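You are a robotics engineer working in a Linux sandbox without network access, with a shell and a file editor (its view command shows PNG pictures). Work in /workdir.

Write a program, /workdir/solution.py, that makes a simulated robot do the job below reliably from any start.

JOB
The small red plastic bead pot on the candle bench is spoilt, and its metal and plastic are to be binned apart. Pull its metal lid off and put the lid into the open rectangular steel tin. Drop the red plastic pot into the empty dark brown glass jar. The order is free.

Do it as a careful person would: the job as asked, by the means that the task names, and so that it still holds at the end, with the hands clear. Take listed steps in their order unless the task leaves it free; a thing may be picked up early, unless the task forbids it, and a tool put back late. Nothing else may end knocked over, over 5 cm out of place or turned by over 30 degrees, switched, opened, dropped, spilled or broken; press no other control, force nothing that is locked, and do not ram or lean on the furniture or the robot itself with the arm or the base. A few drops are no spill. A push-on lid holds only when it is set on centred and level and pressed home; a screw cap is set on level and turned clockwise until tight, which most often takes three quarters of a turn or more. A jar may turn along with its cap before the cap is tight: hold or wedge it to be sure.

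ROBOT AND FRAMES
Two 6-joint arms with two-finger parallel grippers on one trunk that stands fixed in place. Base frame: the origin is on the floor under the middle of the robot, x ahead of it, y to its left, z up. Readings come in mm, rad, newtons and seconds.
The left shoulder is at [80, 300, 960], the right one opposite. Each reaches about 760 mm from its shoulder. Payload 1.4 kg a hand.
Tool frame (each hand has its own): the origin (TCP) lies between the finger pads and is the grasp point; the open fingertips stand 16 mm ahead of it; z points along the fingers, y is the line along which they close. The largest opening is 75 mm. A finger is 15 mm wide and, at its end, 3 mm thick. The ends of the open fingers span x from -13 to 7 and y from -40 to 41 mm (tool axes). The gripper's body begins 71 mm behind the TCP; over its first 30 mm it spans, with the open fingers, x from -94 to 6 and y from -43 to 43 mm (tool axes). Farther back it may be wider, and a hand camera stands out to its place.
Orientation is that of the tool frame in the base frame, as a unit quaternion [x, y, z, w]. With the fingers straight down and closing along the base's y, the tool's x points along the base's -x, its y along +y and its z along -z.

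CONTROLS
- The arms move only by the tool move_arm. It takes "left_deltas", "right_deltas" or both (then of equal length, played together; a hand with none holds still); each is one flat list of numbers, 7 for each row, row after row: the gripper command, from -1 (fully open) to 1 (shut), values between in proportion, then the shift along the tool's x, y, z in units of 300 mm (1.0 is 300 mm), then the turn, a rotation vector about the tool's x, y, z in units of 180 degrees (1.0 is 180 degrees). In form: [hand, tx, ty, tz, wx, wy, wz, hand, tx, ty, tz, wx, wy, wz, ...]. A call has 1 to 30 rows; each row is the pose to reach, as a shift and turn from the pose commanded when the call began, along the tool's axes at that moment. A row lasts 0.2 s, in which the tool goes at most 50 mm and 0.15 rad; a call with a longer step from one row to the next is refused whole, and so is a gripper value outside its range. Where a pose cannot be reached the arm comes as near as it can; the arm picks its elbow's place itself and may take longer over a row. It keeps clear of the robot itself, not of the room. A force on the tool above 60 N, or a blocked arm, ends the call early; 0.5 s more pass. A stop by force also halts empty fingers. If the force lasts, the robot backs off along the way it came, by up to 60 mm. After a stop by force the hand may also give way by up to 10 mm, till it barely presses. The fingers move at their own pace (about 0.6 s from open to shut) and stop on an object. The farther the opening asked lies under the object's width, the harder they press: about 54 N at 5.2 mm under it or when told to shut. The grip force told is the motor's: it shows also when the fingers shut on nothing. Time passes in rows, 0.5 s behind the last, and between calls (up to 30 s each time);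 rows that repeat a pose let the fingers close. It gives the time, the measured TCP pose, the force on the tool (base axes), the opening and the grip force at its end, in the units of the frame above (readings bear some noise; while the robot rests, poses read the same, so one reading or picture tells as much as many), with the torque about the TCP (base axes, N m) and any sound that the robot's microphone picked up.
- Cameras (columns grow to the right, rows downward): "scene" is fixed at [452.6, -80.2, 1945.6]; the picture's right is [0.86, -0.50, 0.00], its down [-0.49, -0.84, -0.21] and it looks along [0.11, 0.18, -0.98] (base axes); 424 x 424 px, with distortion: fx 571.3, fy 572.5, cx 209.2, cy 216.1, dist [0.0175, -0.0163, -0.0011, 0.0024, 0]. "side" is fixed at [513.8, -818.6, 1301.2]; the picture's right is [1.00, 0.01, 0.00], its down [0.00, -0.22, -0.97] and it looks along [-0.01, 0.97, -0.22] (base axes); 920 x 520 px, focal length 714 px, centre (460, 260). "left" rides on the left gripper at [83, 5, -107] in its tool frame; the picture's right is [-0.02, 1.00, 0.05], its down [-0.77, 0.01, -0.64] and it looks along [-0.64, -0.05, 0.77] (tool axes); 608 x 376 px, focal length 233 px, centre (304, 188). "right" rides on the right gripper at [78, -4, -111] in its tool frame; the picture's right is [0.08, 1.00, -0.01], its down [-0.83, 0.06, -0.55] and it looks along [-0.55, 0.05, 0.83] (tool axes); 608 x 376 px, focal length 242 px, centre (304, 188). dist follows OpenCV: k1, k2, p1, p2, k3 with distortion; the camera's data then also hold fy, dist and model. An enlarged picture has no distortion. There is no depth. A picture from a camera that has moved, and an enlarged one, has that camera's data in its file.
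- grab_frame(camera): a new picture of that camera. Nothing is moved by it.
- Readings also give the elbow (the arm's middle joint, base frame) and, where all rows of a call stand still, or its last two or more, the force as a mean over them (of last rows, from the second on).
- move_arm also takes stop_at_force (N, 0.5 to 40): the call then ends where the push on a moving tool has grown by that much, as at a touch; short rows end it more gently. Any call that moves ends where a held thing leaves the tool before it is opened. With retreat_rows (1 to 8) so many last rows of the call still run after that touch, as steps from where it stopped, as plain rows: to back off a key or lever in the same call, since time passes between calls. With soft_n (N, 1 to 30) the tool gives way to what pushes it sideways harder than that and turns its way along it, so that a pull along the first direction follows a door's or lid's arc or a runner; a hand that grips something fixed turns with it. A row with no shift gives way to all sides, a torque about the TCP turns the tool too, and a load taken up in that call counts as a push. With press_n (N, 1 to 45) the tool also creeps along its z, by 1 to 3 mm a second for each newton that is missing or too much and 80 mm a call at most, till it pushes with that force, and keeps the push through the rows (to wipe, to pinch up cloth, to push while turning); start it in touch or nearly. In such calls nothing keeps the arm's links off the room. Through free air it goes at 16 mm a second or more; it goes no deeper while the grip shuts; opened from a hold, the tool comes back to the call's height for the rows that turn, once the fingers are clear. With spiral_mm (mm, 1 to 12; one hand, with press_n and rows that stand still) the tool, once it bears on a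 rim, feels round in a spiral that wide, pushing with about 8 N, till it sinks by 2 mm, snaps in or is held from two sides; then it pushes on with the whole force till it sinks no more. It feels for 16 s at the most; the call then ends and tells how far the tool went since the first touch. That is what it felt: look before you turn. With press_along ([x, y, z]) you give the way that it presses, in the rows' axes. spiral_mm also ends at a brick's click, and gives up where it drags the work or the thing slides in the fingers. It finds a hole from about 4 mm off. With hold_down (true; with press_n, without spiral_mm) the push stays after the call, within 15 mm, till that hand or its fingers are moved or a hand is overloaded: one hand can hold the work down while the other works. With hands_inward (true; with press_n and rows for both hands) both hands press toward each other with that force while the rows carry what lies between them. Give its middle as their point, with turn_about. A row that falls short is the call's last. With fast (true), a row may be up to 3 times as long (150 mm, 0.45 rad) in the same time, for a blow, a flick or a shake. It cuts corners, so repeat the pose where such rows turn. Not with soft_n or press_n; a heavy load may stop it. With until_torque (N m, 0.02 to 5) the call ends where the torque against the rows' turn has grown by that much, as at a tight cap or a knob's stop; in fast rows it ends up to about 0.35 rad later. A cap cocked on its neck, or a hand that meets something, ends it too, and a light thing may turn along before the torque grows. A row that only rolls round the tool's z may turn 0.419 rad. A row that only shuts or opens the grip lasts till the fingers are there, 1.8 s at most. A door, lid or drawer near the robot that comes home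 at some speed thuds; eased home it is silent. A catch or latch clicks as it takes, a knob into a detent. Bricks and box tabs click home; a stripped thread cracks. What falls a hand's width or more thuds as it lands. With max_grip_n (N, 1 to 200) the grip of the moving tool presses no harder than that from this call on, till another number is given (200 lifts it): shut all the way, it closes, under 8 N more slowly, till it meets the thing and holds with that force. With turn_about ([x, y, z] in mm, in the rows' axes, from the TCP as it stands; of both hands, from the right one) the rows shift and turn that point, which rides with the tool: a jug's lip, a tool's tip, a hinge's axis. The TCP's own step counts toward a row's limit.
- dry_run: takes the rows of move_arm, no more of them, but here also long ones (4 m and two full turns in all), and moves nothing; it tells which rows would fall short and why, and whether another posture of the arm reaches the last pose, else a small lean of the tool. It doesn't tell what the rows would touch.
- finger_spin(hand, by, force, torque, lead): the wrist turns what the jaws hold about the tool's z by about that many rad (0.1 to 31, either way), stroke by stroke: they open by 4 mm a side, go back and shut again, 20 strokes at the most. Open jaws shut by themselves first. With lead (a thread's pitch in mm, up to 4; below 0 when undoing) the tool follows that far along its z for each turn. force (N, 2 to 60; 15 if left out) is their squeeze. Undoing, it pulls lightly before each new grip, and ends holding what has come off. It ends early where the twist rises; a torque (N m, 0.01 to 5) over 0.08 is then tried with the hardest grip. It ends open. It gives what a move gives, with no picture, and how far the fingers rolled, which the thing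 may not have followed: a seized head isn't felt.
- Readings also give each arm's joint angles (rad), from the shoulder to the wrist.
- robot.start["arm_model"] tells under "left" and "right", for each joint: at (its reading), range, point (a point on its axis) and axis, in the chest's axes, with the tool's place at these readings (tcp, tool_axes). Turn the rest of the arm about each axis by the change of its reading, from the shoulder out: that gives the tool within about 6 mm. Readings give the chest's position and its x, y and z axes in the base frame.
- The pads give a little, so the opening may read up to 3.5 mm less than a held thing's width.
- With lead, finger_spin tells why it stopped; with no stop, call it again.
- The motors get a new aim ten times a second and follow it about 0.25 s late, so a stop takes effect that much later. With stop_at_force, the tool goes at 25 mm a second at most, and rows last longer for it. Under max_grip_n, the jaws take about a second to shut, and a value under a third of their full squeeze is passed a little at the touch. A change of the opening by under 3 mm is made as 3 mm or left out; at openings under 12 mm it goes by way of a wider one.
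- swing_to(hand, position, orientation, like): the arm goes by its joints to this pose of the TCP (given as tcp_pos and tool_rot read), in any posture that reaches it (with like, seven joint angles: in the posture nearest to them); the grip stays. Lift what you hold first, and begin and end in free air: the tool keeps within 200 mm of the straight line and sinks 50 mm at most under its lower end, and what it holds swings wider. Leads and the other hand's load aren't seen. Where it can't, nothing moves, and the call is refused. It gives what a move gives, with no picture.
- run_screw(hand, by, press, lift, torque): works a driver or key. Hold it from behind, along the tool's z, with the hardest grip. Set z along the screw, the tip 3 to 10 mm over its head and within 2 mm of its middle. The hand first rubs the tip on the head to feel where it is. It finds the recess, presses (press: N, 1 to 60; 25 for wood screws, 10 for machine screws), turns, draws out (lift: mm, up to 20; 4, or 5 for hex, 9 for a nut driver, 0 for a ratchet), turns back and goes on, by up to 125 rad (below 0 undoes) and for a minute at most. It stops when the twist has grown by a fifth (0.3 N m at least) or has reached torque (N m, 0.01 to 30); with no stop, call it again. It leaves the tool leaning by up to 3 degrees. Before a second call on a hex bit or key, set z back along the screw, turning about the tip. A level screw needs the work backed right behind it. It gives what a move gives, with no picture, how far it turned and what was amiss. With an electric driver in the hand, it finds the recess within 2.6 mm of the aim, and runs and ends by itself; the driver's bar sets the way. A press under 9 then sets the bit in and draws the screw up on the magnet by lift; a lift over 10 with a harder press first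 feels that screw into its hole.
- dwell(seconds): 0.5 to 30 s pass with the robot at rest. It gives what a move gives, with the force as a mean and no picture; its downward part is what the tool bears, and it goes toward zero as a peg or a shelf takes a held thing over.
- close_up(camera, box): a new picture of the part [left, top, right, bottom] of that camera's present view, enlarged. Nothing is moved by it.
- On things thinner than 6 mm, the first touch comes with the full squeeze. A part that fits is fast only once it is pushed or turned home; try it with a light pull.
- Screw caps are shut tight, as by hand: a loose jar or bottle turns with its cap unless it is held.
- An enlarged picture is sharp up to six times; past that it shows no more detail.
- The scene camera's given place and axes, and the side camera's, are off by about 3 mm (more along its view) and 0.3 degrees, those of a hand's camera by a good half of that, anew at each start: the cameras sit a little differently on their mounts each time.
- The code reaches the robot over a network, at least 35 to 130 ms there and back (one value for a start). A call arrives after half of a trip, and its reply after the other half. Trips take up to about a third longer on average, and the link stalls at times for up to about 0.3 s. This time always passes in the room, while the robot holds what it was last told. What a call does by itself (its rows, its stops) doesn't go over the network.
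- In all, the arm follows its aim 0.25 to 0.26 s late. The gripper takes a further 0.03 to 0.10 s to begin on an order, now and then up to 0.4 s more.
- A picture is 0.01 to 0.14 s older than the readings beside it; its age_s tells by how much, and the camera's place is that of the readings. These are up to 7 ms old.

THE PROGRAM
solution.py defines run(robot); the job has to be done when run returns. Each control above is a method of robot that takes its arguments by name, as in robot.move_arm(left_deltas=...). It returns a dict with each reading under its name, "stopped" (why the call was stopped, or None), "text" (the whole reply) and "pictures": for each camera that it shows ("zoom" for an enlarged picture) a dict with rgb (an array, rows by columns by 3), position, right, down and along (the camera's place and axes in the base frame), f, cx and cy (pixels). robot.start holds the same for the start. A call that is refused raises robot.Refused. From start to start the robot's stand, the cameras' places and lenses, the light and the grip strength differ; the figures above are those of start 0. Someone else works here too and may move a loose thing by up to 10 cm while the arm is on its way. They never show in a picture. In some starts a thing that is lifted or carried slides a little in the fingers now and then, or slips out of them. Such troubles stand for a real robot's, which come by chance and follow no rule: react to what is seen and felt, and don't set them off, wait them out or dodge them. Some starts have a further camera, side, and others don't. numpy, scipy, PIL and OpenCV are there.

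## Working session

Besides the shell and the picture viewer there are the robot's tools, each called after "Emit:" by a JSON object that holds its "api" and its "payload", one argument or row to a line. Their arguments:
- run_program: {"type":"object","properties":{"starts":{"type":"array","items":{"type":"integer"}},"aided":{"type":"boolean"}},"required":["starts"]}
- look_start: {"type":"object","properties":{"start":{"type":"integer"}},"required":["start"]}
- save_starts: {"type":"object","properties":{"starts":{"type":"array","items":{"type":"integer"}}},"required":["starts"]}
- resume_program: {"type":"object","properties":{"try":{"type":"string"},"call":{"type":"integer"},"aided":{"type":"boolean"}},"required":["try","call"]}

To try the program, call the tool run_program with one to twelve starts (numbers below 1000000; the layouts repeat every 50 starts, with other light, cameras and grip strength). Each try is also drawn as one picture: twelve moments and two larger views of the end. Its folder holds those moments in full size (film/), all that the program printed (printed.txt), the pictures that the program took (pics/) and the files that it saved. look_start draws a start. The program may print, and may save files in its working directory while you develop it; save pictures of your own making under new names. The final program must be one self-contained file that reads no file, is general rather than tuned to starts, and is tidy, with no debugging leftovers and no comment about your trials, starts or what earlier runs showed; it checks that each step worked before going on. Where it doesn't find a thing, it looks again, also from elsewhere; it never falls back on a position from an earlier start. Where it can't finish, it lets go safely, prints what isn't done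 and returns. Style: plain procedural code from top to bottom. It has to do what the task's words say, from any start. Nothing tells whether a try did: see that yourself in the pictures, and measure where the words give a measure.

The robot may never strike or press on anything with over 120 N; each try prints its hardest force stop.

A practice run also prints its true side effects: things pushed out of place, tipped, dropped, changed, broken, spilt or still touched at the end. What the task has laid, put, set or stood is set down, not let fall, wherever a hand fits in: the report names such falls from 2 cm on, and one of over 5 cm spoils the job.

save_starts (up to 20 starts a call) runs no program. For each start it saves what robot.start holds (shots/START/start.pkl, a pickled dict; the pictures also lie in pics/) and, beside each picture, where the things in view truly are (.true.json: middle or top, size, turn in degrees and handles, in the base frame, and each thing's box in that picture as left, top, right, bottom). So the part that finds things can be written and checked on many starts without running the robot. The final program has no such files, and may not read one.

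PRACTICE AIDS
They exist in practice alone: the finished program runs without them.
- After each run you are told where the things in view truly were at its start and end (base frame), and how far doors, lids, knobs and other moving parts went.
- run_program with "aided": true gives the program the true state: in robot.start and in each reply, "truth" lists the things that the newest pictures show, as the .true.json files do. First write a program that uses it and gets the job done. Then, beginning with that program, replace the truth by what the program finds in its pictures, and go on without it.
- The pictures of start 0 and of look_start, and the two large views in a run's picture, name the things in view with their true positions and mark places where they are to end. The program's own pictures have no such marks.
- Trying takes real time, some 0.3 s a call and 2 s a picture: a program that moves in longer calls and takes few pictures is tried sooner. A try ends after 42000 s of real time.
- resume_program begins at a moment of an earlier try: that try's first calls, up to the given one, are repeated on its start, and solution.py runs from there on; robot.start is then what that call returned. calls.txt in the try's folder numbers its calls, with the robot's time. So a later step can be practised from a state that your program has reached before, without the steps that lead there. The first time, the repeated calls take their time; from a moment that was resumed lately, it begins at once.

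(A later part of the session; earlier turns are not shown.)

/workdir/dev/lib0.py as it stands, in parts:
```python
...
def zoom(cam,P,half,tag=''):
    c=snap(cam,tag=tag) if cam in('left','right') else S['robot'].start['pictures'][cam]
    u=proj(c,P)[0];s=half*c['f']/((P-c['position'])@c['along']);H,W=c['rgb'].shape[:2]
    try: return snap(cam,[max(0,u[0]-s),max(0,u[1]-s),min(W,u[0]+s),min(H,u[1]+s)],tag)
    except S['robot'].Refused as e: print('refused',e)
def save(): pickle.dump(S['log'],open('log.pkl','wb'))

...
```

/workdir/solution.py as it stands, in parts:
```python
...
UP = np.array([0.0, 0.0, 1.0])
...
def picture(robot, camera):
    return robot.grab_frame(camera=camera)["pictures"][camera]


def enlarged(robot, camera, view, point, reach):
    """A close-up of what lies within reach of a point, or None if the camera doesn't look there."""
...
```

View /workdir/runs/036_start40509/film.png

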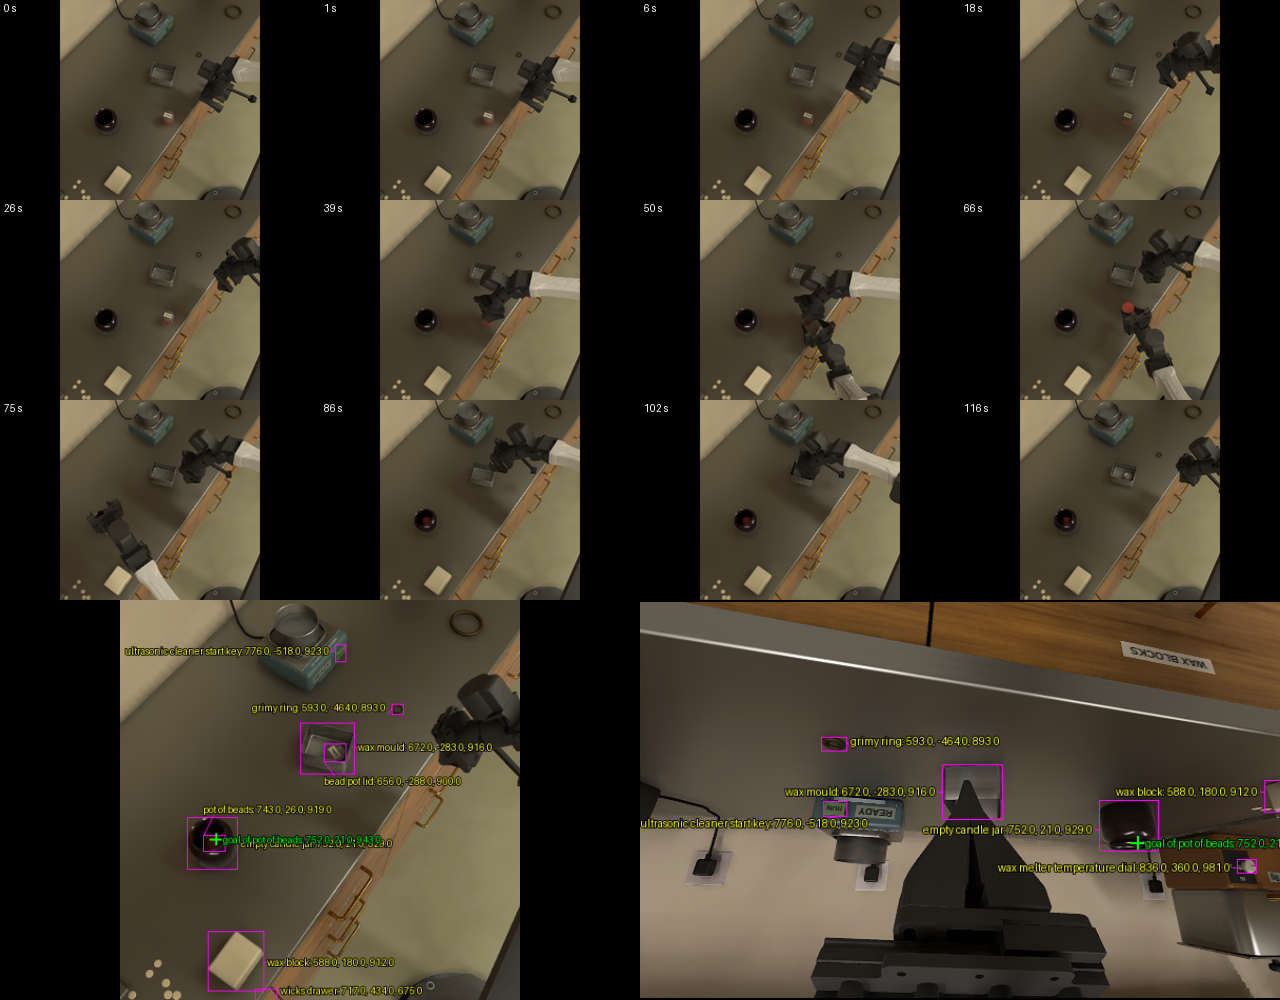

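Emit:
{"api": "run_program", "payload": {
  "starts": [50125,50227,50329,50431,50533,50635,50737,50839,50941,51042,51145,51247]
}}

```text
start 50125: the program ran to its end; ended at 97 s after 98 calls; force stops 0; side effects: none; picture: runs/037_start50125/film.png
truly, at the start (base frame, mm): pot of beads middle [508.0, -66.0, 911.0], turned 2.0 degrees; empty candle jar middle [706.0, 96.0, 929.0], turned 3.0 degrees; grimy ring middle [553.0, -352.0, 894.0], turned -24.0 degrees; wax block middle [553.0, 183.0, 913.0], turned -31.0 degrees; bead pot lid middle [508.0, -66.0, 936.0], turned 2.0 degrees; wax mould middle [662.0, -220.0, 916.0], turned -4.0 degrees; wicks drawer middle [632.0, 507.0, 675.0], slid to 0.0 (shut 0.0, open 400.0); wax melter temperature dial middle [757.0, 444.0, 981.0], turned to 0.0 degrees (shut 0.0, open 180.0); wax melter tap middle [706.0, 475.0, 1074.0], turned to 0.0 degrees (shut 0.0, open 90.0); ultrasonic cleaner start key middle [777.0, -436.0, 923.0], slid to -0.0 (shut 0.0, open 2.0); wax blocks drawer middle [640.0, -30.0, 675.0], slid to 0.0 (shut 0.0, open 400.0); scent oils drawer middle [649.0, -566.0, 675.0], slid to 0.0 (shut 0.0, open 400.0)
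truly, at the end (base frame, mm): pot of beads middle [716.0, 79.0, 917.0], turned 4.0 degrees; empty candle jar middle [708.0, 94.0, 929.0], turned 3.0 degrees; grimy ring middle [553.0, -352.0, 894.0], turned -24.0 degrees; wax block middle [553.0, 183.0, 913.0], turned -31.0 degrees; bead pot lid middle [646.0, -220.0, 900.0], turned -61.0 degrees; wax mould middle [662.0, -221.0, 916.0], turned -3.0 degrees; wax melter tap middle [706.0, 475.0, 1074.0], turned to 0.0 degrees (shut 0.0, open 90.0); wax melter temperature dial middle [757.0, 444.0, 981.0], turned to 0.0 degrees (shut 0.0, open 180.0); ultrasonic cleaner start key middle [777.0, -436.0, 923.0], slid to -0.0 (shut 0.0, open 2.0); tarnished bangle middle [590.0, -719.0, 896.0], turned 1.0 degrees; wicks drawer middle [632.0, 507.0, 675.0], slid to 0.0 (shut 0.0, open 400.0)
truly, parts that move: wicks drawer slides from 0 (shut) to 400 (open) mm: 0 at the start, 0 to 0 on the way, 0 at the end; wax melter temperature dial turns from 0 (shut) to 180 (open) degrees: 0 at the start, 0 to 0 on the way, 0 at the end; wax melter tap turns from 0 (shut) to 90 (open) degrees: 0 at the start, 0 to 0 on the way, 0 at the end; ultrasonic cleaner start key slides from 0 (shut) to 2 (open) mm: -0 at the start, -0 to -0 on the way, -0 at the end; wax blocks drawer slides from 0 (shut) to 400 (open) mm: 0 at the start, 0 to 0 on the way, 0 at the end; scent oils drawer slides from 0 (shut) to 400 (open) mm: 0 at the start, 0 to 0 on the way, 0 at the end
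Done: the lid is in the tin and the pot is in the jar.

start 50227: the program ran to its end; ended at 102 s after 101 calls; force stops 0; side effects: none; picture: runs/037_start50227/film.png
truly, at the start (base frame, mm): pot of beads middle [524.0, -215.0, 914.0], turned 0.0 degrees; empty candle jar middle [721.0, -61.0, 933.0], turned -7.0 degrees; bead pot lid middle [524.0, -215.0, 939.0], turned 0.0 degrees; grimy ring middle [543.0, -485.0, 897.0], turned -32.0 degrees; wax mould middle [649.0, -369.0, 919.0], turned 9.0 degrees; wax block middle [591.0, 69.0, 917.0], turned -68.0 degrees; wax blocks drawer middle [655.0, -193.0, 679.0], slid to 0.0 (shut 0.0, open 400.0); wicks drawer middle [720.0, 340.0, 679.0], slid to 0.0 (shut 0.0, open 400.0); wax melter tap middle [790.0, 298.0, 1078.0], turned to 0.0 degrees (shut 0.0, open 90.0)
truly, at the end (base frame, mm): pot of beads middle [726.0, -63.0, 920.0], turned -99.0 degrees; empty candle jar middle [715.0, -62.0, 933.0], turned -7.0 degrees; grimy ring middle [543.0, -485.0, 897.0], turned -32.0 degrees; wax mould middle [648.0, -369.0, 919.0], turned 9.0 degrees; bead pot lid middle [646.0, -369.0, 903.0], turned -41.0 degrees; wax block middle [591.0, 69.0, 917.0], turned -68.0 degrees; wax melter tap middle [790.0, 298.0, 1078.0], turned to 0.0 degrees (shut 0.0, open 90.0); wax melter temperature dial middle [835.0, 260.0, 984.0], turned to 0.0 degrees (shut 0.0, open 180.0); wicks drawer middle [720.0, 340.0, 679.0], slid to 0.0 (shut 0.0, open 400.0); wax blocks drawer middle [655.0, -193.0, 679.0], slid to 0.0 (shut 0.0, open 400.0); wax melter middle [882.0, 315.0, 1029.0], turned -97.0 degrees; ultrasonic cleaner start key middle [735.0, -614.0, 926.0], slid to -0.0 (shut 0.0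, open 2.0)
truly, parts that move: wax blocks drawer slides from 0 (shut) to 400 (open) mm: 0 at the start, 0 to 0 on the way, 0 at the end; wicks drawer slides from 0 (shut) to 400 (open) mm: 0 at the start, 0 to 0 on the way, 0 at the end; wax melter tap turns from 0 (shut) to 90 (open) degrees: 0 at the start, 0 to 0 on the way, 0 at the end; ultrasonic cleaner start key slides from 0 (shut) to 2 (open) mm: -0 at the start, -0 to -0 on the way, -0 at the end; wax melter temperature dial turns from 0 (shut) to 180 (open) degrees: 0 at the start, 0 to 0 on the way, 0 at the end; wax melter lid turns from 0 (shut) to 100 (open) degrees: -0 at the start, -0 to -0 on the way, -0 at the end
Done: the lid is in the tin and the pot is in the jar.

start 50329: the program ran to its end; ended at 96 s after 97 calls; force stops 0; side effects: none; picture: runs/037_start50329/film.png
truly, at the start (base frame, mm): pot of beads middle [533.0, -116.0, 918.0], turned -4.0 degrees; empty candle jar middle [692.0, 71.0, 937.0], turned 10.0 degrees; bead pot lid middle [533.0, -116.0, 943.0], turned -4.0 degrees; wax block middle [579.0, 152.0, 919.0], turned -21.0 degrees; wax mould middle [690.0, -242.0, 923.0], turned 14.0 degrees; wicks drawer middle [623.0, 473.0, 682.0], slid to 0.0 (shut 0.0, open 400.0); wax melter temperature dial middle [750.0, 415.0, 988.0], turned to 0.0 degrees (shut 0.0, open 180.0); wax melter tap middle [698.0, 444.0, 1082.0], turned to 0.0 degrees (shut 0.0, open 90.0); wax blocks drawer middle [653.0, -63.0, 682.0], slid to 0.0 (shut 0.0, open 400.0)
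truly, at the end (base frame, mm): pot of beads middle [689.0, 73.0, 924.0], turned -1.0 degrees; empty candle jar middle [682.0, 70.0, 937.0], turned 11.0 degrees; grimy ring middle [568.0, -379.0, 901.0], turned 58.0 degrees; bead pot lid middle [668.0, -251.0, 907.0], turned -51.0 degrees; wax block middle [579.0, 152.0, 919.0], turned -21.0 degrees; wax mould middle [690.0, -243.0, 923.0], turned 14.0 degrees; wax melter tap middle [698.0, 444.0, 1082.0], turned to 0.0 degrees (shut 0.0, open 90.0); wax melter temperature dial middle [750.0, 415.0, 988.0], turned to 0.0 degrees (shut 0.0, open 180.0); ultrasonic cleaner start key middle [806.0, -463.0, 930.0], slid to -0.0 (shut 0.0, open 2.0); wicks drawer middle [623.0, 473.0, 682.0], slid to 0.0 (shut 0.0, open 400.0)
truly, parts that move: wicks drawer slides from 0 (shut) to 400 (open) mm: 0 at the start, 0 to 0 on the way, 0 at the end; wax melter temperature dial turns from 0 (shut) to 180 (open) degrees: 0 at the start, 0 to 0 on the way, 0 at the end; wax melter tap turns from 0 (shut) to 90 (open) degrees: 0 at the start, 0 to 0 on the way, 0 at the end; wax blocks drawer slides from 0 (shut) to 400 (open) mm: 0 at the start, 0 to 0 on the way, 0 at the end; ultrasonic cleaner start key slides from 0 (shut) to 2 (open) mm: -0 at the start, -0 to -0 on the way, -0 at the end; scent oils drawer slides from 0 (shut) to 400 (open) mm: 0 at the start, 0 to 0 on the way, 0 at the end
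Done: the lid is in the tin and the pot is in the jar.

start 50431: the program ran to its end; ended at 118 s after 129 calls; force stops 0; side effects: none; picture: runs/037_start50431/film.png
truly, at the start (base frame, mm): pot of beads middle [534.0, -146.0, 912.0], turned 15.0 degrees; empty candle jar middle [725.0, 34.0, 931.0], turned -2.0 degrees; bead pot lid middle [534.0, -146.0, 937.0], turned 15.0 degrees; wax block middle [626.0, 156.0, 914.0], turned -135.0 degrees; grimy ring middle [653.0, -442.0, 895.0], turned -58.0 degrees; wax mould middle [691.0, -254.0, 917.0], turned -10.0 degrees; wicks drawer middle [650.0, 435.0, 676.0], slid to 0.0 (shut 0.0, open 400.0); wax blocks drawer middle [655.0, -102.0, 676.0], slid to 0.0 (shut 0.0, open 400.0); wax melter tap middle [724.0, 403.0, 1076.0], turned to 0.0 degrees (shut 0.0, open 90.0); ultrasonic cleaner start key middle [790.0, -508.0, 924.0], slid to -0.0 (shut 0.0, open 2.0)
truly, at the end (base frame, mm): pot of beads middle [717.0, 40.0, 918.0], turned 120.0 degrees; empty candle jar middle [729.0, 32.0, 931.0], turned -2.0 degrees; grimy ring middle [653.0, -442.0, 895.0], turned -58.0 degrees; wax block middle [626.0, 156.0, 914.0], turned -135.0 degrees; bead pot lid middle [676.0, -255.0, 901.0], turned -53.0 degrees; wax mould middle [686.0, -256.0, 917.0], turned -7.0 degrees; wax melter tap middle [724.0, 403.0, 1076.0], turned to 0.0 degrees (shut 0.0, open 90.0); wax melter temperature dial middle [774.0, 371.0, 982.0], turned to 0.0 degrees (shut 0.0, open 180.0); ultrasonic cleaner start key middle [790.0, -508.0, 924.0], slid to -0.0 (shut 0.0, open 2.0); wicks drawer middle [650.0, 435.0, 676.0], slid to 0.0 (shut 0.0, open 400.0); wax melter middle [814.0, 432.0, 1027.0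], turned -89.0 degrees
truly, parts that move: wicks drawer slides from 0 (shut) to 400 (open) mm: 0 at the start, 0 to 0 on the way, 0 at the end; wax blocks drawer slides from 0 (shut) to 400 (open) mm: 0 at the start, 0 to 0 on the way, 0 at the end; wax melter tap turns from 0 (shut) to 90 (open) degrees: 0 at the start, 0 to 0 on the way, 0 at the end; ultrasonic cleaner start key slides from 0 (shut) to 2 (open) mm: -0 at the start, -0 to -0 on the way, -0 at the end; wax melter temperature dial turns from 0 (shut) to 180 (open) degrees: 0 at the start, 0 to 0 on the way, 0 at the end; wax melter lid turns from 0 (shut) to 100 (open) degrees: -0 at the start, -0 to -0 on the way, -0 at the end
Done: the lid is in the tin and the pot is in the jar.

start 50533: the program ran to its end; ended at 95 s after 97 calls; force stops 0; side effects: none; picture: runs/037_start50533/film.png
truly, at the start (base frame, mm): pot of beads middle [525.0, -167.0, 914.0], turned -24.0 degrees; empty candle jar middle [720.0, -34.0, 933.0], turned -7.0 degrees; bead pot lid middle [525.0, -167.0, 939.0], turned -24.0 degrees; grimy ring middle [607.0, -423.0, 897.0], turned -9.0 degrees; wax mould middle [646.0, -315.0, 919.0], turned -14.0 degrees; wax block middle [654.0, 125.0, 916.0], turned -31.0 degrees; wax blocks drawer middle [654.0, -149.0, 679.0], slid to 0.0 (shut 0.0, open 400.0); wicks drawer middle [700.0, 386.0, 679.0], slid to 0.0 (shut 0.0, open 400.0); wax melter tap middle [771.0, 347.0, 1078.0], turned to 0.0 degrees (shut 0.0, open 90.0); wax melter temperature dial middle [818.0, 311.0, 984.0], turned to 0.0 degrees (shut 0.0, open 180.0)
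truly, at the end (base frame, mm): pot of beads middle [717.0, -24.0, 922.0], turned -14.0 degrees; empty candle jar middle [717.0, -32.0, 933.0], turned -6.0 degrees; grimy ring middle [607.0, -423.0, 897.0], turned -9.0 degrees; wax mould middle [645.0, -317.0, 919.0], turned -14.0 degrees; bead pot lid middle [643.0, -317.0, 903.0], turned -90.0 degrees; wax block middle [654.0, 125.0, 916.0], turned -31.0 degrees; wax melter tap middle [771.0, 347.0, 1078.0], turned to 0.0 degrees (shut 0.0, open 90.0); wax melter temperature dial middle [818.0, 311.0, 984.0], turned to 0.0 degrees (shut 0.0, open 180.0); ultrasonic cleaner start key middle [748.0, -567.0, 926.0], slid to -0.0 (shut 0.0, open 2.0); wax melter middle [863.0, 367.0, 1029.0], turned -95.0 degrees
truly, parts that move: wax blocks drawer slides from 0 (shut) to 400 (open) mm: 0 at the start, 0 to 0 on the way, 0 at the end; wicks drawer slides from 0 (shut) to 400 (open) mm: 0 at the start, 0 to 0 on the way, 0 at the end; wax melter tap turns from 0 (shut) to 90 (open) degrees: 0 at the start, 0 to 0 on the way, 0 at the end; wax melter temperature dial turns from 0 (shut) to 180 (open) degrees: 0 at the start, 0 to 0 on the way, 0 at the end; ultrasonic cleaner start key slides from 0 (shut) to 2 (open) mm: -0 at the start, -0 to -0 on the way, -0 at the end
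Done: the lid is in the tin and the pot is in the jar.

start 50635: the program ran to its end; ended at 100 s after 100 calls; force stops 0; side effects: none; picture: runs/037_start50635/film.png
truly, at the start (base frame, mm): pot of beads middle [561.0, -74.0, 916.0], turned -14.0 degrees; empty candle jar middle [740.0, 115.0, 935.0], turned -3.0 degrees; grimy ring middle [649.0, -290.0, 899.0], turned -26.0 degrees; wax block middle [630.0, 182.0, 917.0], turned -35.0 degrees; bead pot lid middle [561.0, -74.0, 941.0], turned -14.0 degrees; wax mould middle [722.0, -209.0, 921.0], turned -8.0 degrees; wicks drawer middle [649.0, 504.0, 681.0], slid to 0.0 (shut 0.0, open 400.0); wax melter tap middle [725.0, 476.0, 1080.0], turned to 0.0 degrees (shut 0.0, open 90.0); wax melter temperature dial middle [777.0, 448.0, 986.0], turned to 0.0 degrees (shut 0.0, open 180.0); wax blocks drawer middle [685.0, -31.0, 681.0], slid to 0.0 (shut 0.0, open 400.0)
truly, at the end (base frame, mm): pot of beads middle [724.0, 123.0, 924.0], turned 75.0 degrees; empty candle jar middle [732.0, 117.0, 935.0], turned -3.0 degrees; grimy ring middle [649.0, -290.0, 899.0], turned -26.0 degrees; wax block middle [630.0, 182.0, 917.0], turned -35.0 degrees; bead pot lid middle [708.0, -210.0, 905.0], turned -83.0 degrees; wax mould middle [721.0, -211.0, 921.0], turned -6.0 degrees; wax melter tap middle [725.0, 476.0, 1080.0], turned to 0.0 degrees (shut 0.0, open 90.0); wax melter temperature dial middle [777.0, 448.0, 986.0], turned to 0.0 degrees (shut 0.0, open 180.0); ultrasonic cleaner start key middle [843.0, -430.0, 928.0], slid to -0.0 (shut 0.0, open 2.0)
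truly, parts that move: wicks drawer slides from 0 (shut) to 400 (open) mm: 0 at the start, 0 to 0 on the way, 0 at the end; wax melter tap turns from 0 (shut) to 90 (open) degrees: 0 at the start, 0 to 0 on the way, 0 at the end; wax melter temperature dial turns from 0 (shut) to 180 (open) degrees: 0 at the start, 0 to 0 on the way, 0 at the end; wax blocks drawer slides from 0 (shut) to 400 (open) mm: 0 at the start, 0 to 0 on the way, 0 at the end; ultrasonic cleaner start key slides from 0 (shut) to 2 (open) mm: -0 at the start, -0 to -0 on the way, -0 at the end; wax melter lid turns from 0 (shut) to 100 (open) degrees: -0 at the start, -0 to -0 on the way, -0 at the end
Done: the lid is in the tin and the pot is in the jar.

start 50737: the program ran to its end; ended at 104 s after 110 calls; force stops 0; side effects: none; picture: runs/037_start50737/film.png
truly, at the start (base frame, mm): pot of beads middle [544.0, -77.0, 919.0], turned 18.0 degrees; empty candle jar middle [716.0, 123.0, 938.0], turned 6.0 degrees; wax block middle [649.0, 250.0, 923.0], turned -72.0 degrees; bead pot lid middle [544.0, -77.0, 945.0], turned 18.0 degrees; grimy ring middle [689.0, -373.0, 902.0], turned -15.0 degrees; wax mould middle [711.0, -202.0, 924.0], turned -11.0 degrees; wicks drawer middle [642.0, 513.0, 684.0], slid to 0.0 (shut 0.0, open 400.0); wax melter temperature dial middle [768.0, 453.0, 989.0], turned to 0.0 degrees (shut 0.0, open 180.0); wax melter tap middle [717.0, 483.0, 1083.0], turned to 0.0 degrees (shut 0.0, open 90.0); wax blocks drawer middle [664.0, -23.0, 684.0], slid to 0.0 (shut 0.0, open 400.0); ultrasonic cleaner start key middle [811.0, -426.0, 931.0], slid to -0.0 (shut 0.0, open 2.0); scent oils drawer middle [686.0, -559.0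, 684.0], slid to 0.0 (shut 0.0, open 400.0)
truly, at the end (base frame, mm): pot of beads middle [723.0, 123.0, 925.0], turned 23.0 degrees; empty candle jar middle [712.0, 124.0, 938.0], turned 6.0 degrees; wax block middle [649.0, 250.0, 923.0], turned -72.0 degrees; grimy ring middle [689.0, -373.0, 902.0], turned -15.0 degrees; bead pot lid middle [702.0, -199.0, 908.0], turned -53.0 degrees; wax mould middle [710.0, -203.0, 924.0], turned -11.0 degrees; wax melter tap middle [717.0, 483.0, 1083.0], turned to 0.0 degrees (shut 0.0, open 90.0); wax melter temperature dial middle [768.0, 453.0, 989.0], turned to 0.0 degrees (shut 0.0, open 180.0); ultrasonic cleaner start key middle [811.0, -426.0, 931.0], slid to -0.0 (shut 0.0, open 2.0); tarnished bangle middle [631.0, -714.0, 904.0], turned 2.0 degrees; wicks drawer middle [642.0, 513.0, 684.0], slid to 0.0 (shut 0.0, open 400.0); ultrasonic cleaner middle [890.0, -383.0, 935.0], turned -88.0 degrees
truly, parts that move: wicks drawer slides from 0 (shut) to 400 (open) mm: 0 at the start, 0 to 0 on the way, 0 at the end; wax melter temperature dial turns from 0 (shut) to 180 (open) degrees: 0 at the start, 0 to 0 on the way, 0 at the end; wax melter tap turns from 0 (shut) to 90 (open) degrees: 0 at the start, 0 to 0 on the way, 0 at the end; wax blocks drawer slides from 0 (shut) to 400 (open) mm: 0 at the start, 0 to 0 on the way, 0 at the end; ultrasonic cleaner start key slides from 0 (shut) to 2 (open) mm: -0 at the start, -0 to -0 on the way, -0 at the end; scent oils drawer slides from 0 (shut) to 400 (open) mm: 0 at the start, 0 to 0 on the way, 0 at the end; wax melter lid turns from 0 (shut) to 100 (open) degrees: -0 at the start, -0 to -0 on the way, -0 at the end
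Done: the lid is in the tin and the pot is in the jar.

start 50839: the program ran to its end; ended at 99 s after 94 calls; force stops 0; side effects: none; picture: runs/037_start50839/film.png
truly, at the start (base frame, mm): pot of beads middle [539.0, -211.0, 915.0], turned -6.0 degrees; empty candle jar middle [728.0, -65.0, 933.0], turned -10.0 degrees; bead pot lid middle [539.0, -211.0, 940.0], turned -6.0 degrees; grimy ring middle [532.0, -493.0, 897.0], turned 15.0 degrees; wax mould middle [674.0, -336.0, 920.0], turned -6.0 degrees; wax blocks drawer middle [664.0, -194.0, 679.0], slid to 0.0 (shut 0.0, open 400.0); wax block middle [685.0, 62.0, 916.0], turned -38.0 degrees; wicks drawer middle [729.0, 338.0, 679.0], slid to 0.0 (shut 0.0, open 400.0); wax melter tap middle [798.0, 297.0, 1078.0], turned to 0.0 degrees (shut 0.0, open 90.0)
truly, at the end (base frame, mm): pot of beads middle [719.0, -64.0, 921.0], turned 12.0 degrees; empty candle jar middle [729.0, -66.0, 933.0], turned -10.0 degrees; grimy ring middle [532.0, -493.0, 897.0], turned 15.0 degrees; bead pot lid middle [662.0, -340.0, 904.0], turned -64.0 degrees; wax mould middle [673.0, -338.0, 920.0], turned -5.0 degrees; wax melter tap middle [798.0, 297.0, 1078.0], turned to 0.0 degrees (shut 0.0, open 90.0); wax block middle [685.0, 62.0, 916.0], turned -38.0 degrees; wax melter temperature dial middle [844.0, 259.0, 985.0], turned to 0.0 degrees (shut 0.0, open 180.0); wicks drawer middle [729.0, 338.0, 679.0], slid to 0.0 (shut 0.0, open 400.0); wax blocks drawer middle [664.0, -194.0, 679.0], slid to 0.0 (shut 0.0, open 400.0); wax melter middle [891.0, 314.0, 1030.0], turned -97.0 degrees; ultrasonic cleaner start key middle [745.0, -615.0, 927.0], slid to -0.0 (shut 0.0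, open 2.0)
truly, parts that move: wax blocks drawer slides from 0 (shut) to 400 (open) mm: 0 at the start, 0 to 0 on the way, 0 at the end; wicks drawer slides from 0 (shut) to 400 (open) mm: 0 at the start, 0 to 0 on the way, 0 at the end; wax melter tap turns from 0 (shut) to 90 (open) degrees: 0 at the start, 0 to 0 on the way, 0 at the end; ultrasonic cleaner start key slides from 0 (shut) to 2 (open) mm: -0 at the start, -0 to -0 on the way, -0 at the end; wax melter temperature dial turns from 0 (shut) to 180 (open) degrees: 0 at the start, 0 to 0 on the way, 0 at the end; wax melter lid turns from 0 (shut) to 100 (open) degrees: -0 at the start, -0 to -0 on the way, -0 at the end
Done: the lid is in the tin and the pot is in the jar.

start 50941: the program ran to its end; ended at 94 s after 93 calls; force stops 0; side effects: none; picture: runs/037_start50941/film.png
truly, at the start (base frame, mm): pot of beads middle [544.0, -108.0, 916.0], turned 24.0 degrees; empty candle jar middle [708.0, 75.0, 935.0], turned -1.0 degrees; wax block middle [567.0, 168.0, 920.0], turned -116.0 degrees; bead pot lid middle [544.0, -108.0, 941.0], turned 24.0 degrees; grimy ring middle [644.0, -414.0, 899.0], turned 10.0 degrees; wax mould middle [712.0, -194.0, 921.0], turned 12.0 degrees; wicks drawer middle [617.0, 486.0, 680.0], slid to 0.0 (shut 0.0, open 400.0); wax melter temperature dial middle [745.0, 430.0, 986.0], turned to 0.0 degrees (shut 0.0, open 180.0); wax melter tap middle [693.0, 458.0, 1080.0], turned to 0.0 degrees (shut 0.0, open 90.0); wax blocks drawer middle [655.0, -49.0, 680.0], slid to 0.0 (shut 0.0, open 400.0); ultrasonic cleaner start key middle [813.0, -447.0, 928.0], slid to -0.0 (shut 0.0, open 2.0)
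truly, at the end (base frame, mm): pot of beads middle [705.0, 85.0, 924.0], turned 129.0 degrees; empty candle jar middle [702.0, 76.0, 935.0], turned -1.0 degrees; grimy ring middle [644.0, -414.0, 899.0], turned 10.0 degrees; wax block middle [567.0, 168.0, 920.0], turned -116.0 degrees; bead pot lid middle [702.0, -200.0, 905.0], turned -26.0 degrees; wax mould middle [711.0, -195.0, 921.0], turned 12.0 degrees; wax melter tap middle [693.0, 458.0, 1080.0], turned to 0.0 degrees (shut 0.0, open 90.0); wax melter temperature dial middle [745.0, 430.0, 986.0], turned to 0.0 degrees (shut 0.0, open 180.0); ultrasonic cleaner start key middle [813.0, -447.0, 928.0], slid to -0.0 (shut 0.0, open 2.0); wicks drawer middle [617.0, 486.0, 680.0], slid to 0.0 (shut 0.0, open 400.0)
truly, parts that move: wicks drawer slides from 0 (shut) to 400 (open) mm: 0 at the start, 0 to 0 on the way, 0 at the end; wax melter temperature dial turns from 0 (shut) to 180 (open) degrees: 0 at the start, 0 to 0 on the way, 0 at the end; wax melter tap turns from 0 (shut) to 90 (open) degrees: 0 at the start, 0 to 0 on the way, 0 at the end; wax blocks drawer slides from 0 (shut) to 400 (open) mm: 0 at the start, 0 to 0 on the way, 0 at the end; ultrasonic cleaner start key slides from 0 (shut) to 2 (open) mm: -0 at the start, -0 to -0 on the way, -0 at the end
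Done: the lid is in the tin and the pot is in the jar.

start 51042: the program ran to its end; ended at 98 s after 98 calls; force stops 0; side effects: none; picture: runs/037_start51042/film.png
truly, at the start (base frame, mm): pot of beads middle [510.0, -192.0, 924.0], turned -11.0 degrees; empty candle jar middle [711.0, -35.0, 943.0], turned -17.0 degrees; bead pot lid middle [510.0, -192.0, 949.0], turned -11.0 degrees; wax mould middle [641.0, -322.0, 929.0], turned -22.0 degrees; wax block middle [569.0, 73.0, 926.0], turned -134.0 degrees; grimy ring middle [639.0, -455.0, 907.0], turned 7.0 degrees; wicks drawer middle [675.0, 384.0, 688.0], slid to 0.0 (shut 0.0, open 400.0); wax blocks drawer middle [641.0, -151.0, 688.0], slid to 0.0 (shut 0.0, open 400.0); wax melter tap middle [747.0, 346.0, 1088.0], turned to 0.0 degrees (shut 0.0, open 90.0); wax melter temperature dial middle [795.0, 312.0, 994.0], turned to 0.0 degrees (shut 0.0, open 180.0); ultrasonic cleaner start key middle [746.0, -567.0, 936.0], slid to -0.0 (shut 0.0, open 2.0)
truly, at the end (base frame, mm): pot of beads middle [711.0, -35.0, 973.0], turned 13.0 degrees; empty candle jar middle [712.0, -35.0, 943.0], turned -16.0 degrees; wax mould middle [639.0, -324.0, 929.0], turned -21.0 degrees; bead pot lid middle [642.0, -326.0, 913.0], turned -86.0 degrees; grimy ring middle [639.0, -455.0, 907.0], turned 7.0 degrees; wax block middle [569.0, 73.0, 926.0], turned -134.0 degrees; wax melter tap middle [747.0, 346.0, 1088.0], turned to 0.0 degrees (shut 0.0, open 90.0); wax melter temperature dial middle [795.0, 312.0, 994.0], turned to 0.0 degrees (shut 0.0, open 180.0); wicks drawer middle [675.0, 384.0, 688.0], slid to 0.0 (shut 0.0, open 400.0); ultrasonic cleaner start key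 middle [746.0, -567.0, 936.0], slid to -0.0 (shut 0.0, open 2.0); wax melter middle [838.0, 369.0, 1039.0], turned -94.0 degrees; wax blocks drawer middle [641.0, -151.0, 688.0], slid to 0.0 (shut 0.0, open 400.0)
truly, parts that move: wicks drawer slides from 0 (shut) to 400 (open) mm: 0 at the start, 0 to 0 on the way, 0 at the end; wax blocks drawer slides from 0 (shut) to 400 (open) mm: 0 at the start, 0 to 0 on the way, 0 at the end; wax melter tap turns from 0 (shut) to 90 (open) degrees: 0 at the start, 0 to 0 on the way, 0 at the end; wax melter temperature dial turns from 0 (shut) to 180 (open) degrees: 0 at the start, 0 to 0 on the way, 0 at the end; ultrasonic cleaner start key slides from 0 (shut) to 2 (open) mm: -0 at the start, -0 to -0 on the way, -0 at the end; scent oils drawer slides from 0 (shut) to 400 (open) mm: 0 at the start, 0 to 0 on the way, 0 at the end
Done: the lid is in the tin and the pot is in the jar.

start 51145: the program ran to its end; ended at 95 s after 94 calls; force stops 0; side effects: none; picture: runs/037_start51145/film.png
truly, at the start (base frame, mm): pot of beads middle [523.0, -157.0, 916.0], turned -19.0 degrees; empty candle jar middle [708.0, -10.0, 934.0], turned 0.0 degrees; bead pot lid middle [523.0, -157.0, 941.0], turned -19.0 degrees; wax mould middle [667.0, -298.0, 921.0], turned 10.0 degrees; grimy ring middle [629.0, -459.0, 898.0], turned 39.0 degrees; wax block middle [576.0, 68.0, 918.0], turned -123.0 degrees; wicks drawer middle [665.0, 401.0, 680.0], slid to 0.0 (shut 0.0, open 400.0); wax blocks drawer middle [639.0, -135.0, 680.0], slid to 0.0 (shut 0.0, open 400.0); wax melter tap middle [737.0, 365.0, 1079.0], turned to 0.0 degrees (shut 0.0, open 90.0); wax melter temperature dial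 middle [785.0, 331.0, 986.0], turned to 0.0 degrees (shut 0.0, open 180.0)
truly, at the end (base frame, mm): pot of beads middle [705.0, -9.0, 922.0], turned 31.0 degrees; empty candle jar middle [705.0, -8.0, 934.0], turned 0.0 degrees; bead pot lid middle [663.0, -296.0, 905.0], turned -62.0 degrees; wax mould middle [667.0, -298.0, 921.0], turned 10.0 degrees; grimy ring middle [629.0, -459.0, 898.0], turned 39.0 degrees; wax melter tap middle [737.0, 365.0, 1079.0], turned to 0.0 degrees (shut 0.0, open 90.0); wax block middle [576.0, 68.0, 918.0], turned -123.0 degrees; wax melter temperature dial middle [785.0, 331.0, 986.0], turned to 0.0 degrees (shut 0.0, open 180.0); wicks drawer middle [665.0, 401.0, 680.0], slid to 0.0 (shut 0.0, open 400.0); ultrasonic cleaner start key middle [749.0, -549.0, 928.0], slid to -0.0 (shut 0.0, open 2.0); wax melter middle [828.0, 389.0, 1031.0], turned -93.0 degrees
truly, parts that move: wicks drawer slides from 0 (shut) to 400 (open) mm: 0 at the start, 0 to 0 on the way, 0 at the end; wax blocks drawer slides from 0 (shut) to 400 (open) mm: 0 at the start, 0 to 0 on the way, 0 at the end; wax melter tap turns from 0 (shut) to 90 (open) degrees: 0 at the start, 0 to 0 on the way, 0 at the end; wax melter temperature dial turns from 0 (shut) to 180 (open) degrees: 0 at the start, 0 to 0 on the way, 0 at the end; ultrasonic cleaner start key slides from 0 (shut) to 2 (open) mm: -0 at the start, -0 to -0 on the way, -0 at the end; scent oils drawer slides from 0 (shut) to 400 (open) mm: 0 at the start, 0 to 0 on the way, 0 at the end
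Done: the lid is in the tin and the pot is in the jar.

start 51247: the program ran to its end; ended at 97 s after 97 calls; force stops 0; side effects: none; picture: runs/037_start51247/film.png
truly, at the start (base frame, mm): pot of beads middle [554.0, -102.0, 929.0], turned 17.0 degrees; empty candle jar middle [731.0, 75.0, 948.0], turned 8.0 degrees; bead pot lid middle [554.0, -102.0, 955.0], turned 17.0 degrees; wax block middle [605.0, 132.0, 931.0], turned -46.0 degrees; wax mould middle [679.0, -256.0, 934.0], turned -9.0 degrees; wicks drawer middle [665.0, 467.0, 694.0], slid to 0.0 (shut 0.0, open 400.0); wax blocks drawer middle [664.0, -69.0, 694.0], slid to 0.0 (shut 0.0, open 400.0); wax melter temperature dial middle [789.0, 402.0, 999.0], turned to 0.0 degrees (shut 0.0, open 180.0); wax melter tap middle [739.0, 434.0, 1093.0], turned to 0.0 degrees (shut 0.0, open 90.0); scent oils drawer middle [663.0, -606.0, 694.0], slid to 0.0 (shut 0.0, open 400.0)
truly, at the end (base frame, mm): pot of beads middle [734.0, 70.0, 937.0], turned 87.0 degrees; empty candle jar middle [726.0, 76.0, 948.0], turned 8.0 degrees; wax mould middle [679.0, -257.0, 934.0], turned -8.0 degrees; bead pot lid middle [675.0, -256.0, 918.0], turned -55.0 degrees; wax block middle [605.0, 132.0, 931.0], turned -46.0 degrees; grimy ring middle [675.0, -420.0, 912.0], turned 14.0 degrees; wax melter tap middle [739.0, 434.0, 1093.0], turned to 0.0 degrees (shut 0.0, open 90.0); wax melter temperature dial middle [789.0, 402.0, 999.0], turned to 0.0 degrees (shut 0.0, open 180.0); ultrasonic cleaner start key middle [794.0, -478.0, 941.0], slid to -0.0 (shut 0.0, open 2.0); wicks drawer middle [665.0, 467.0, 694.0], slid to 0.0 (shut 0.0, open 400.0)
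truly, parts that move: wicks drawer slides from 0 (shut) to 400 (open) mm: 0 at the start, 0 to 0 on the way, 0 at the end; wax blocks drawer slides from 0 (shut) to 400 (open) mm: 0 at the start, 0 to 0 on the way, 0 at the end; wax melter temperature dial turns from 0 (shut) to 180 (open) degrees: 0 at the start, 0 to 0 on the way, 0 at the end; wax melter tap turns from 0 (shut) to 90 (open) degrees: 0 at the start, 0 to 0 on the way, 0 at the end; scent oils drawer slides from 0 (shut) to 400 (open) mm: 0 at the start, 0 to 0 on the way, 0 at the end; ultrasonic cleaner start key slides from 0 (shut) to 2 (open) mm: -0 at the start, -0 to -0 on the way, -0 at the end; wax melter lid turns from 0 (shut) to 100 (open) degrees: -0 at the start, -0 to -0 on the way, -0 at the end
Done: the lid is in the tin and the pot is in the jar.
```

```bash
cd /workdir && ls runs/037_start51042/pics | grep png | tr '\n' ' '; ls runs/037_start51042/film; sed -n 58,84p runs/037_start51042/calls.txt | tr '\n' ';'
```

```text
000_left.png 000_right.png 000_scene.png 000_side.png 001_scene.png 002_zoom.png 003_scene.png 004_scene.png 005_zoom.png 006_scene.png 012_scene.png 013_zoom.png 015_zoom.png 016_right.png 017_zoom.png 018_right.png 019_zoom.png 022_right.png 023_zoom.png 025_scene.png 026_zoom.png 028_zoom.png 029_right.png 030_zoom.png 033_right.png 034_zoom.png 038_right.png 039_zoom.png 042_right.png 043_zoom.png 047_left.png 048_zoom.png 050_left.png 051_zoom.png 064_scene.png 065_zoom.png 070_scene.png 071_zoom.png 072_left.png 073_zoom.png 074_right.png 075_zoom.png 076_zoom.png 077_left.png 083_left.png 084_zoom.png 089_scene.png 090_zoom.png 091_zoom.png 092_zoom.png 093_zoom.png 095_right.png 096_zoom.png 099_right.png 100_zoom.png 110_right.png 111_zoom.png 00_0s.png
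01_0s.png
02_6s.png
03_11s.png
04_18s.png
05_29s.png
06_48s.png
07_58s.png
08_66s.png
09_74s.png
10_93s.png
11_98s.png
58 55.5 s move_arm;59 58.1 s move_arm;60 60.2 s move_arm;61 60.3 s grab_frame;62 60.4 s close_up;63 60.5 s grab_frame;64 60.7 s close_up;65 60.8 s grab_frame;66 61.3 s close_up;67 61.4 s close_up;68 61.5 s grab_frame;69 63.8 s move_arm;70 64.7 s move_arm;71 65.7 s move_arm;72 66.6 s move_arm;73 66.7 s grab_frame;74 66.8 s close_up;75 68.0 s move_arm;76 70.2 s move_arm;77 73.9 s move_arm;78 73.9 s grab_frame;79 74.0 s close_up;80 74.1 s close_up;81 74.2 s close_up;82 74.3 s close_up;83 77.5 s move_arm;84 77.5 s grab_frame;
```

View /workdir/runs/037_start51042/film.png

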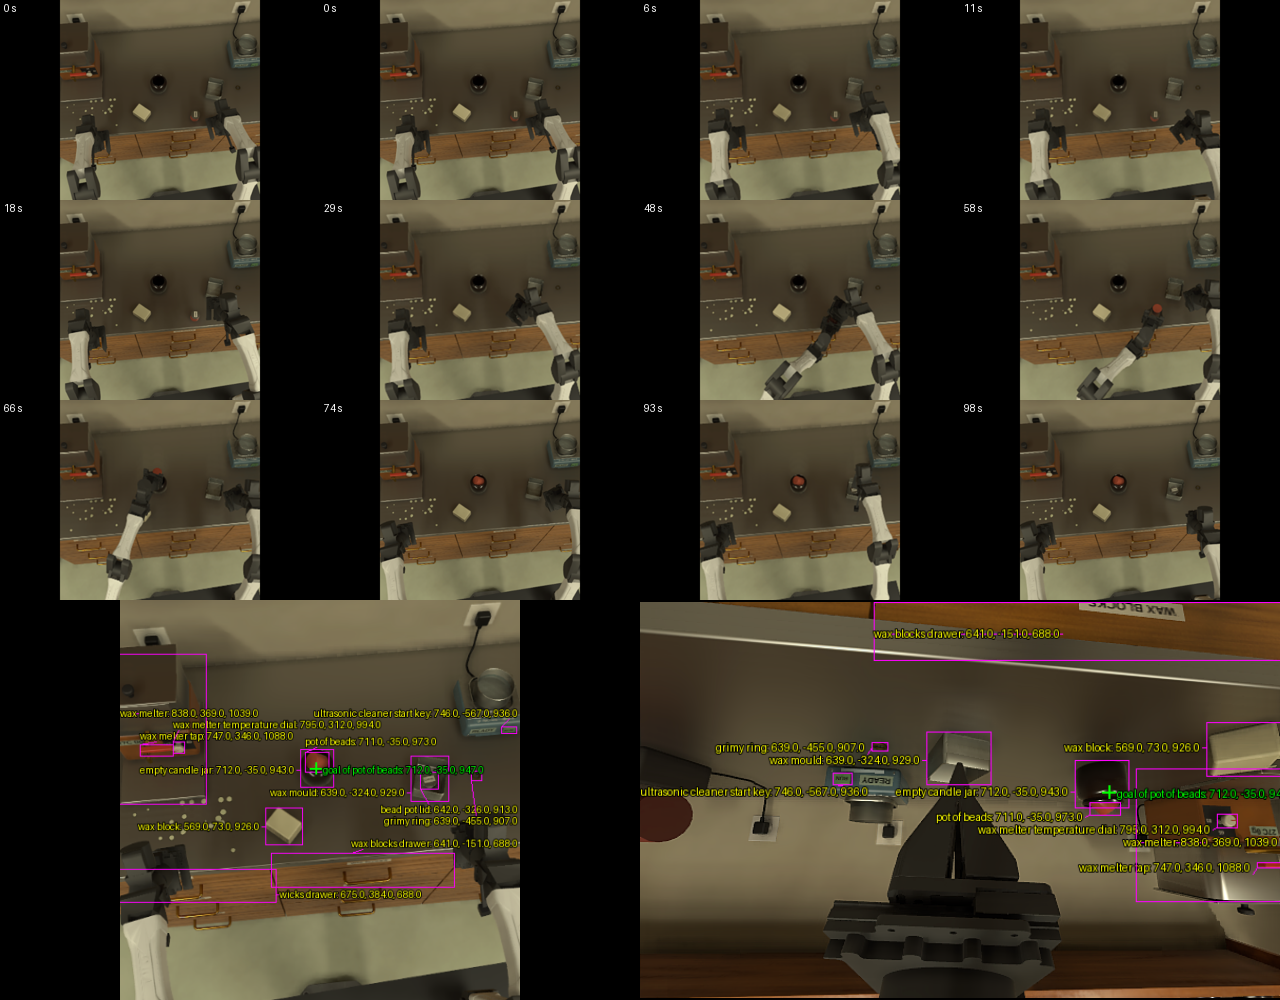

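```bash
cd /workdir && cat src/*.py > solution.py && cat >> solution.py <<'EOF'

def run(robot):
    np.set_printoptions(precision=1,suppress=True)
    T={t['name']:t for t in robot.grab_frame(camera='scene').get('truth',[])}
    print([T[k] for k in('pot of beads','empty candle jar')])
    j=np.array(T['empty candle jar']['centre'])+30*UP
    for c in('side','scene','left','right'):
        enlarged(robot,c,picture(robot,c),j,55)
EOF
```

```text
(no output)
```

Emit:
{"api": "resume_program", "payload": {
  "try": "037_start51042",
  "call": 76,
  "aided": true
}}

```text
start 51042: the program ran to its end; ended at 71 s after 9 calls; force stops 0; side effects: bead jar/cap is still touched; picture: runs/038_start51042/film.png
truly, at the start (base frame, mm): pot of beads middle [510.0, -192.0, 924.0], turned -11.0 degrees; empty candle jar middle [711.0, -35.0, 943.0], turned -17.0 degrees; bead pot lid middle [510.0, -192.0, 949.0], turned -11.0 degrees; wax mould middle [641.0, -322.0, 929.0], turned -22.0 degrees; wax block middle [569.0, 73.0, 926.0], turned -134.0 degrees; grimy ring middle [639.0, -455.0, 907.0], turned 7.0 degrees; wicks drawer middle [675.0, 384.0, 688.0], slid to 0.0 (shut 0.0, open 400.0); wax blocks drawer middle [641.0, -151.0, 688.0], slid to 0.0 (shut 0.0, open 400.0); wax melter tap middle [747.0, 346.0, 1088.0], turned to 0.0 degrees (shut 0.0, open 90.0); wax melter temperature dial middle [795.0, 312.0, 994.0], turned to 0.0 degrees (shut 0.0, open 180.0); ultrasonic cleaner start key middle [746.0, -567.0, 936.0], slid to -0.0 (shut 0.0, open 2.0)
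truly, at the end (base frame, mm): pot of beads middle [711.0, -35.0, 973.0], turned 13.0 degrees; empty candle jar middle [712.0, -35.0, 943.0], turned -16.0 degrees; bead pot lid middle [527.0, -361.0, 993.0], turned -43.0 degrees; wax block middle [569.0, 73.0, 926.0], turned -134.0 degrees; wax mould middle [641.0, -322.0, 929.0], turned -22.0 degrees; grimy ring middle [639.0, -455.0, 907.0], turned 7.0 degrees; ultrasonic cleaner start key middle [746.0, -567.0, 936.0], slid to -0.0 (shut 0.0, open 2.0); ultrasonic cleaner middle [829.0, -532.0, 940.0], turned -94.0 degrees; cleaning pot middle [842.0, -533.0, 993.0], turned -4.0 degrees; wax melter tap middle [747.0, 346.0, 1088.0], turned to 0.0 degrees (shut 0.0, open 90.0); wax blocks drawer middle [641.0, -151.0, 688.0], slid to 0.0 (shut 0.0, open 400.0); wax melter temperature dial middle [795.0, 312.0, 994.0], turned to 0.0 degrees (shut 0.0, open 180.0)
truly, parts that move: wicks drawer slides from 0 (shut) to 400 (open) mm: 0 at the start, 0 to 0 on the way, 0 at the end; wax blocks drawer slides from 0 (shut) to 400 (open) mm: 0 at the start, 0 to 0 on the way, 0 at the end; wax melter tap turns from 0 (shut) to 90 (open) degrees: 0 at the start, 0 to 0 on the way, 0 at the end; wax melter temperature dial turns from 0 (shut) to 180 (open) degrees: 0 at the start, 0 to 0 on the way, 0 at the end; ultrasonic cleaner start key slides from 0 (shut) to 2 (open) mm: -0 at the start, -0 to -0 on the way, -0 at the end
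[{'name': 'pot of beads', 'centre': [711.0, -35.0, 973.0], 'size': [44.0, 44.0, 40.0], 'yaw': 13.0, 'tilt': 134, 'foot_top_z': [938.0, 1007.0]}, {'name': 'empty candle jar', 'centre': [712.0, -35.0, 943.0], 'size': [88.0, 88.0, 77.0], 'yaw': -16.0, 'tilt': 0, 'foot_top_z': [904.0, 981.0]}]
```

```bash
cd /workdir && cat src/*.py > solution.py; python -c "
from PIL import Image
import glob
fs=sorted(glob.glob('runs/038_start51042/pics/*zoom.png'))+['runs/037_start51042/pics/%s.png'%n for n in('083_left','084_zoom')]
o=Image.new('RGB',(1350,560))
for k,f in enumerate(fs):
    i=Image.open(f);i.thumbnail((450,280));o.paste(i,(450*(k%3),280*(k//3)))
print(fs)
o.save('v.png')"
```

```text
['runs/038_start51042/pics/091_zoom.png', 'runs/038_start51042/pics/093_zoom.png', 'runs/038_start51042/pics/095_zoom.png', 'runs/038_start51042/pics/097_zoom.png', 'runs/037_start51042/pics/083_left.png', 'runs/037_start51042/pics/084_zoom.png']
```

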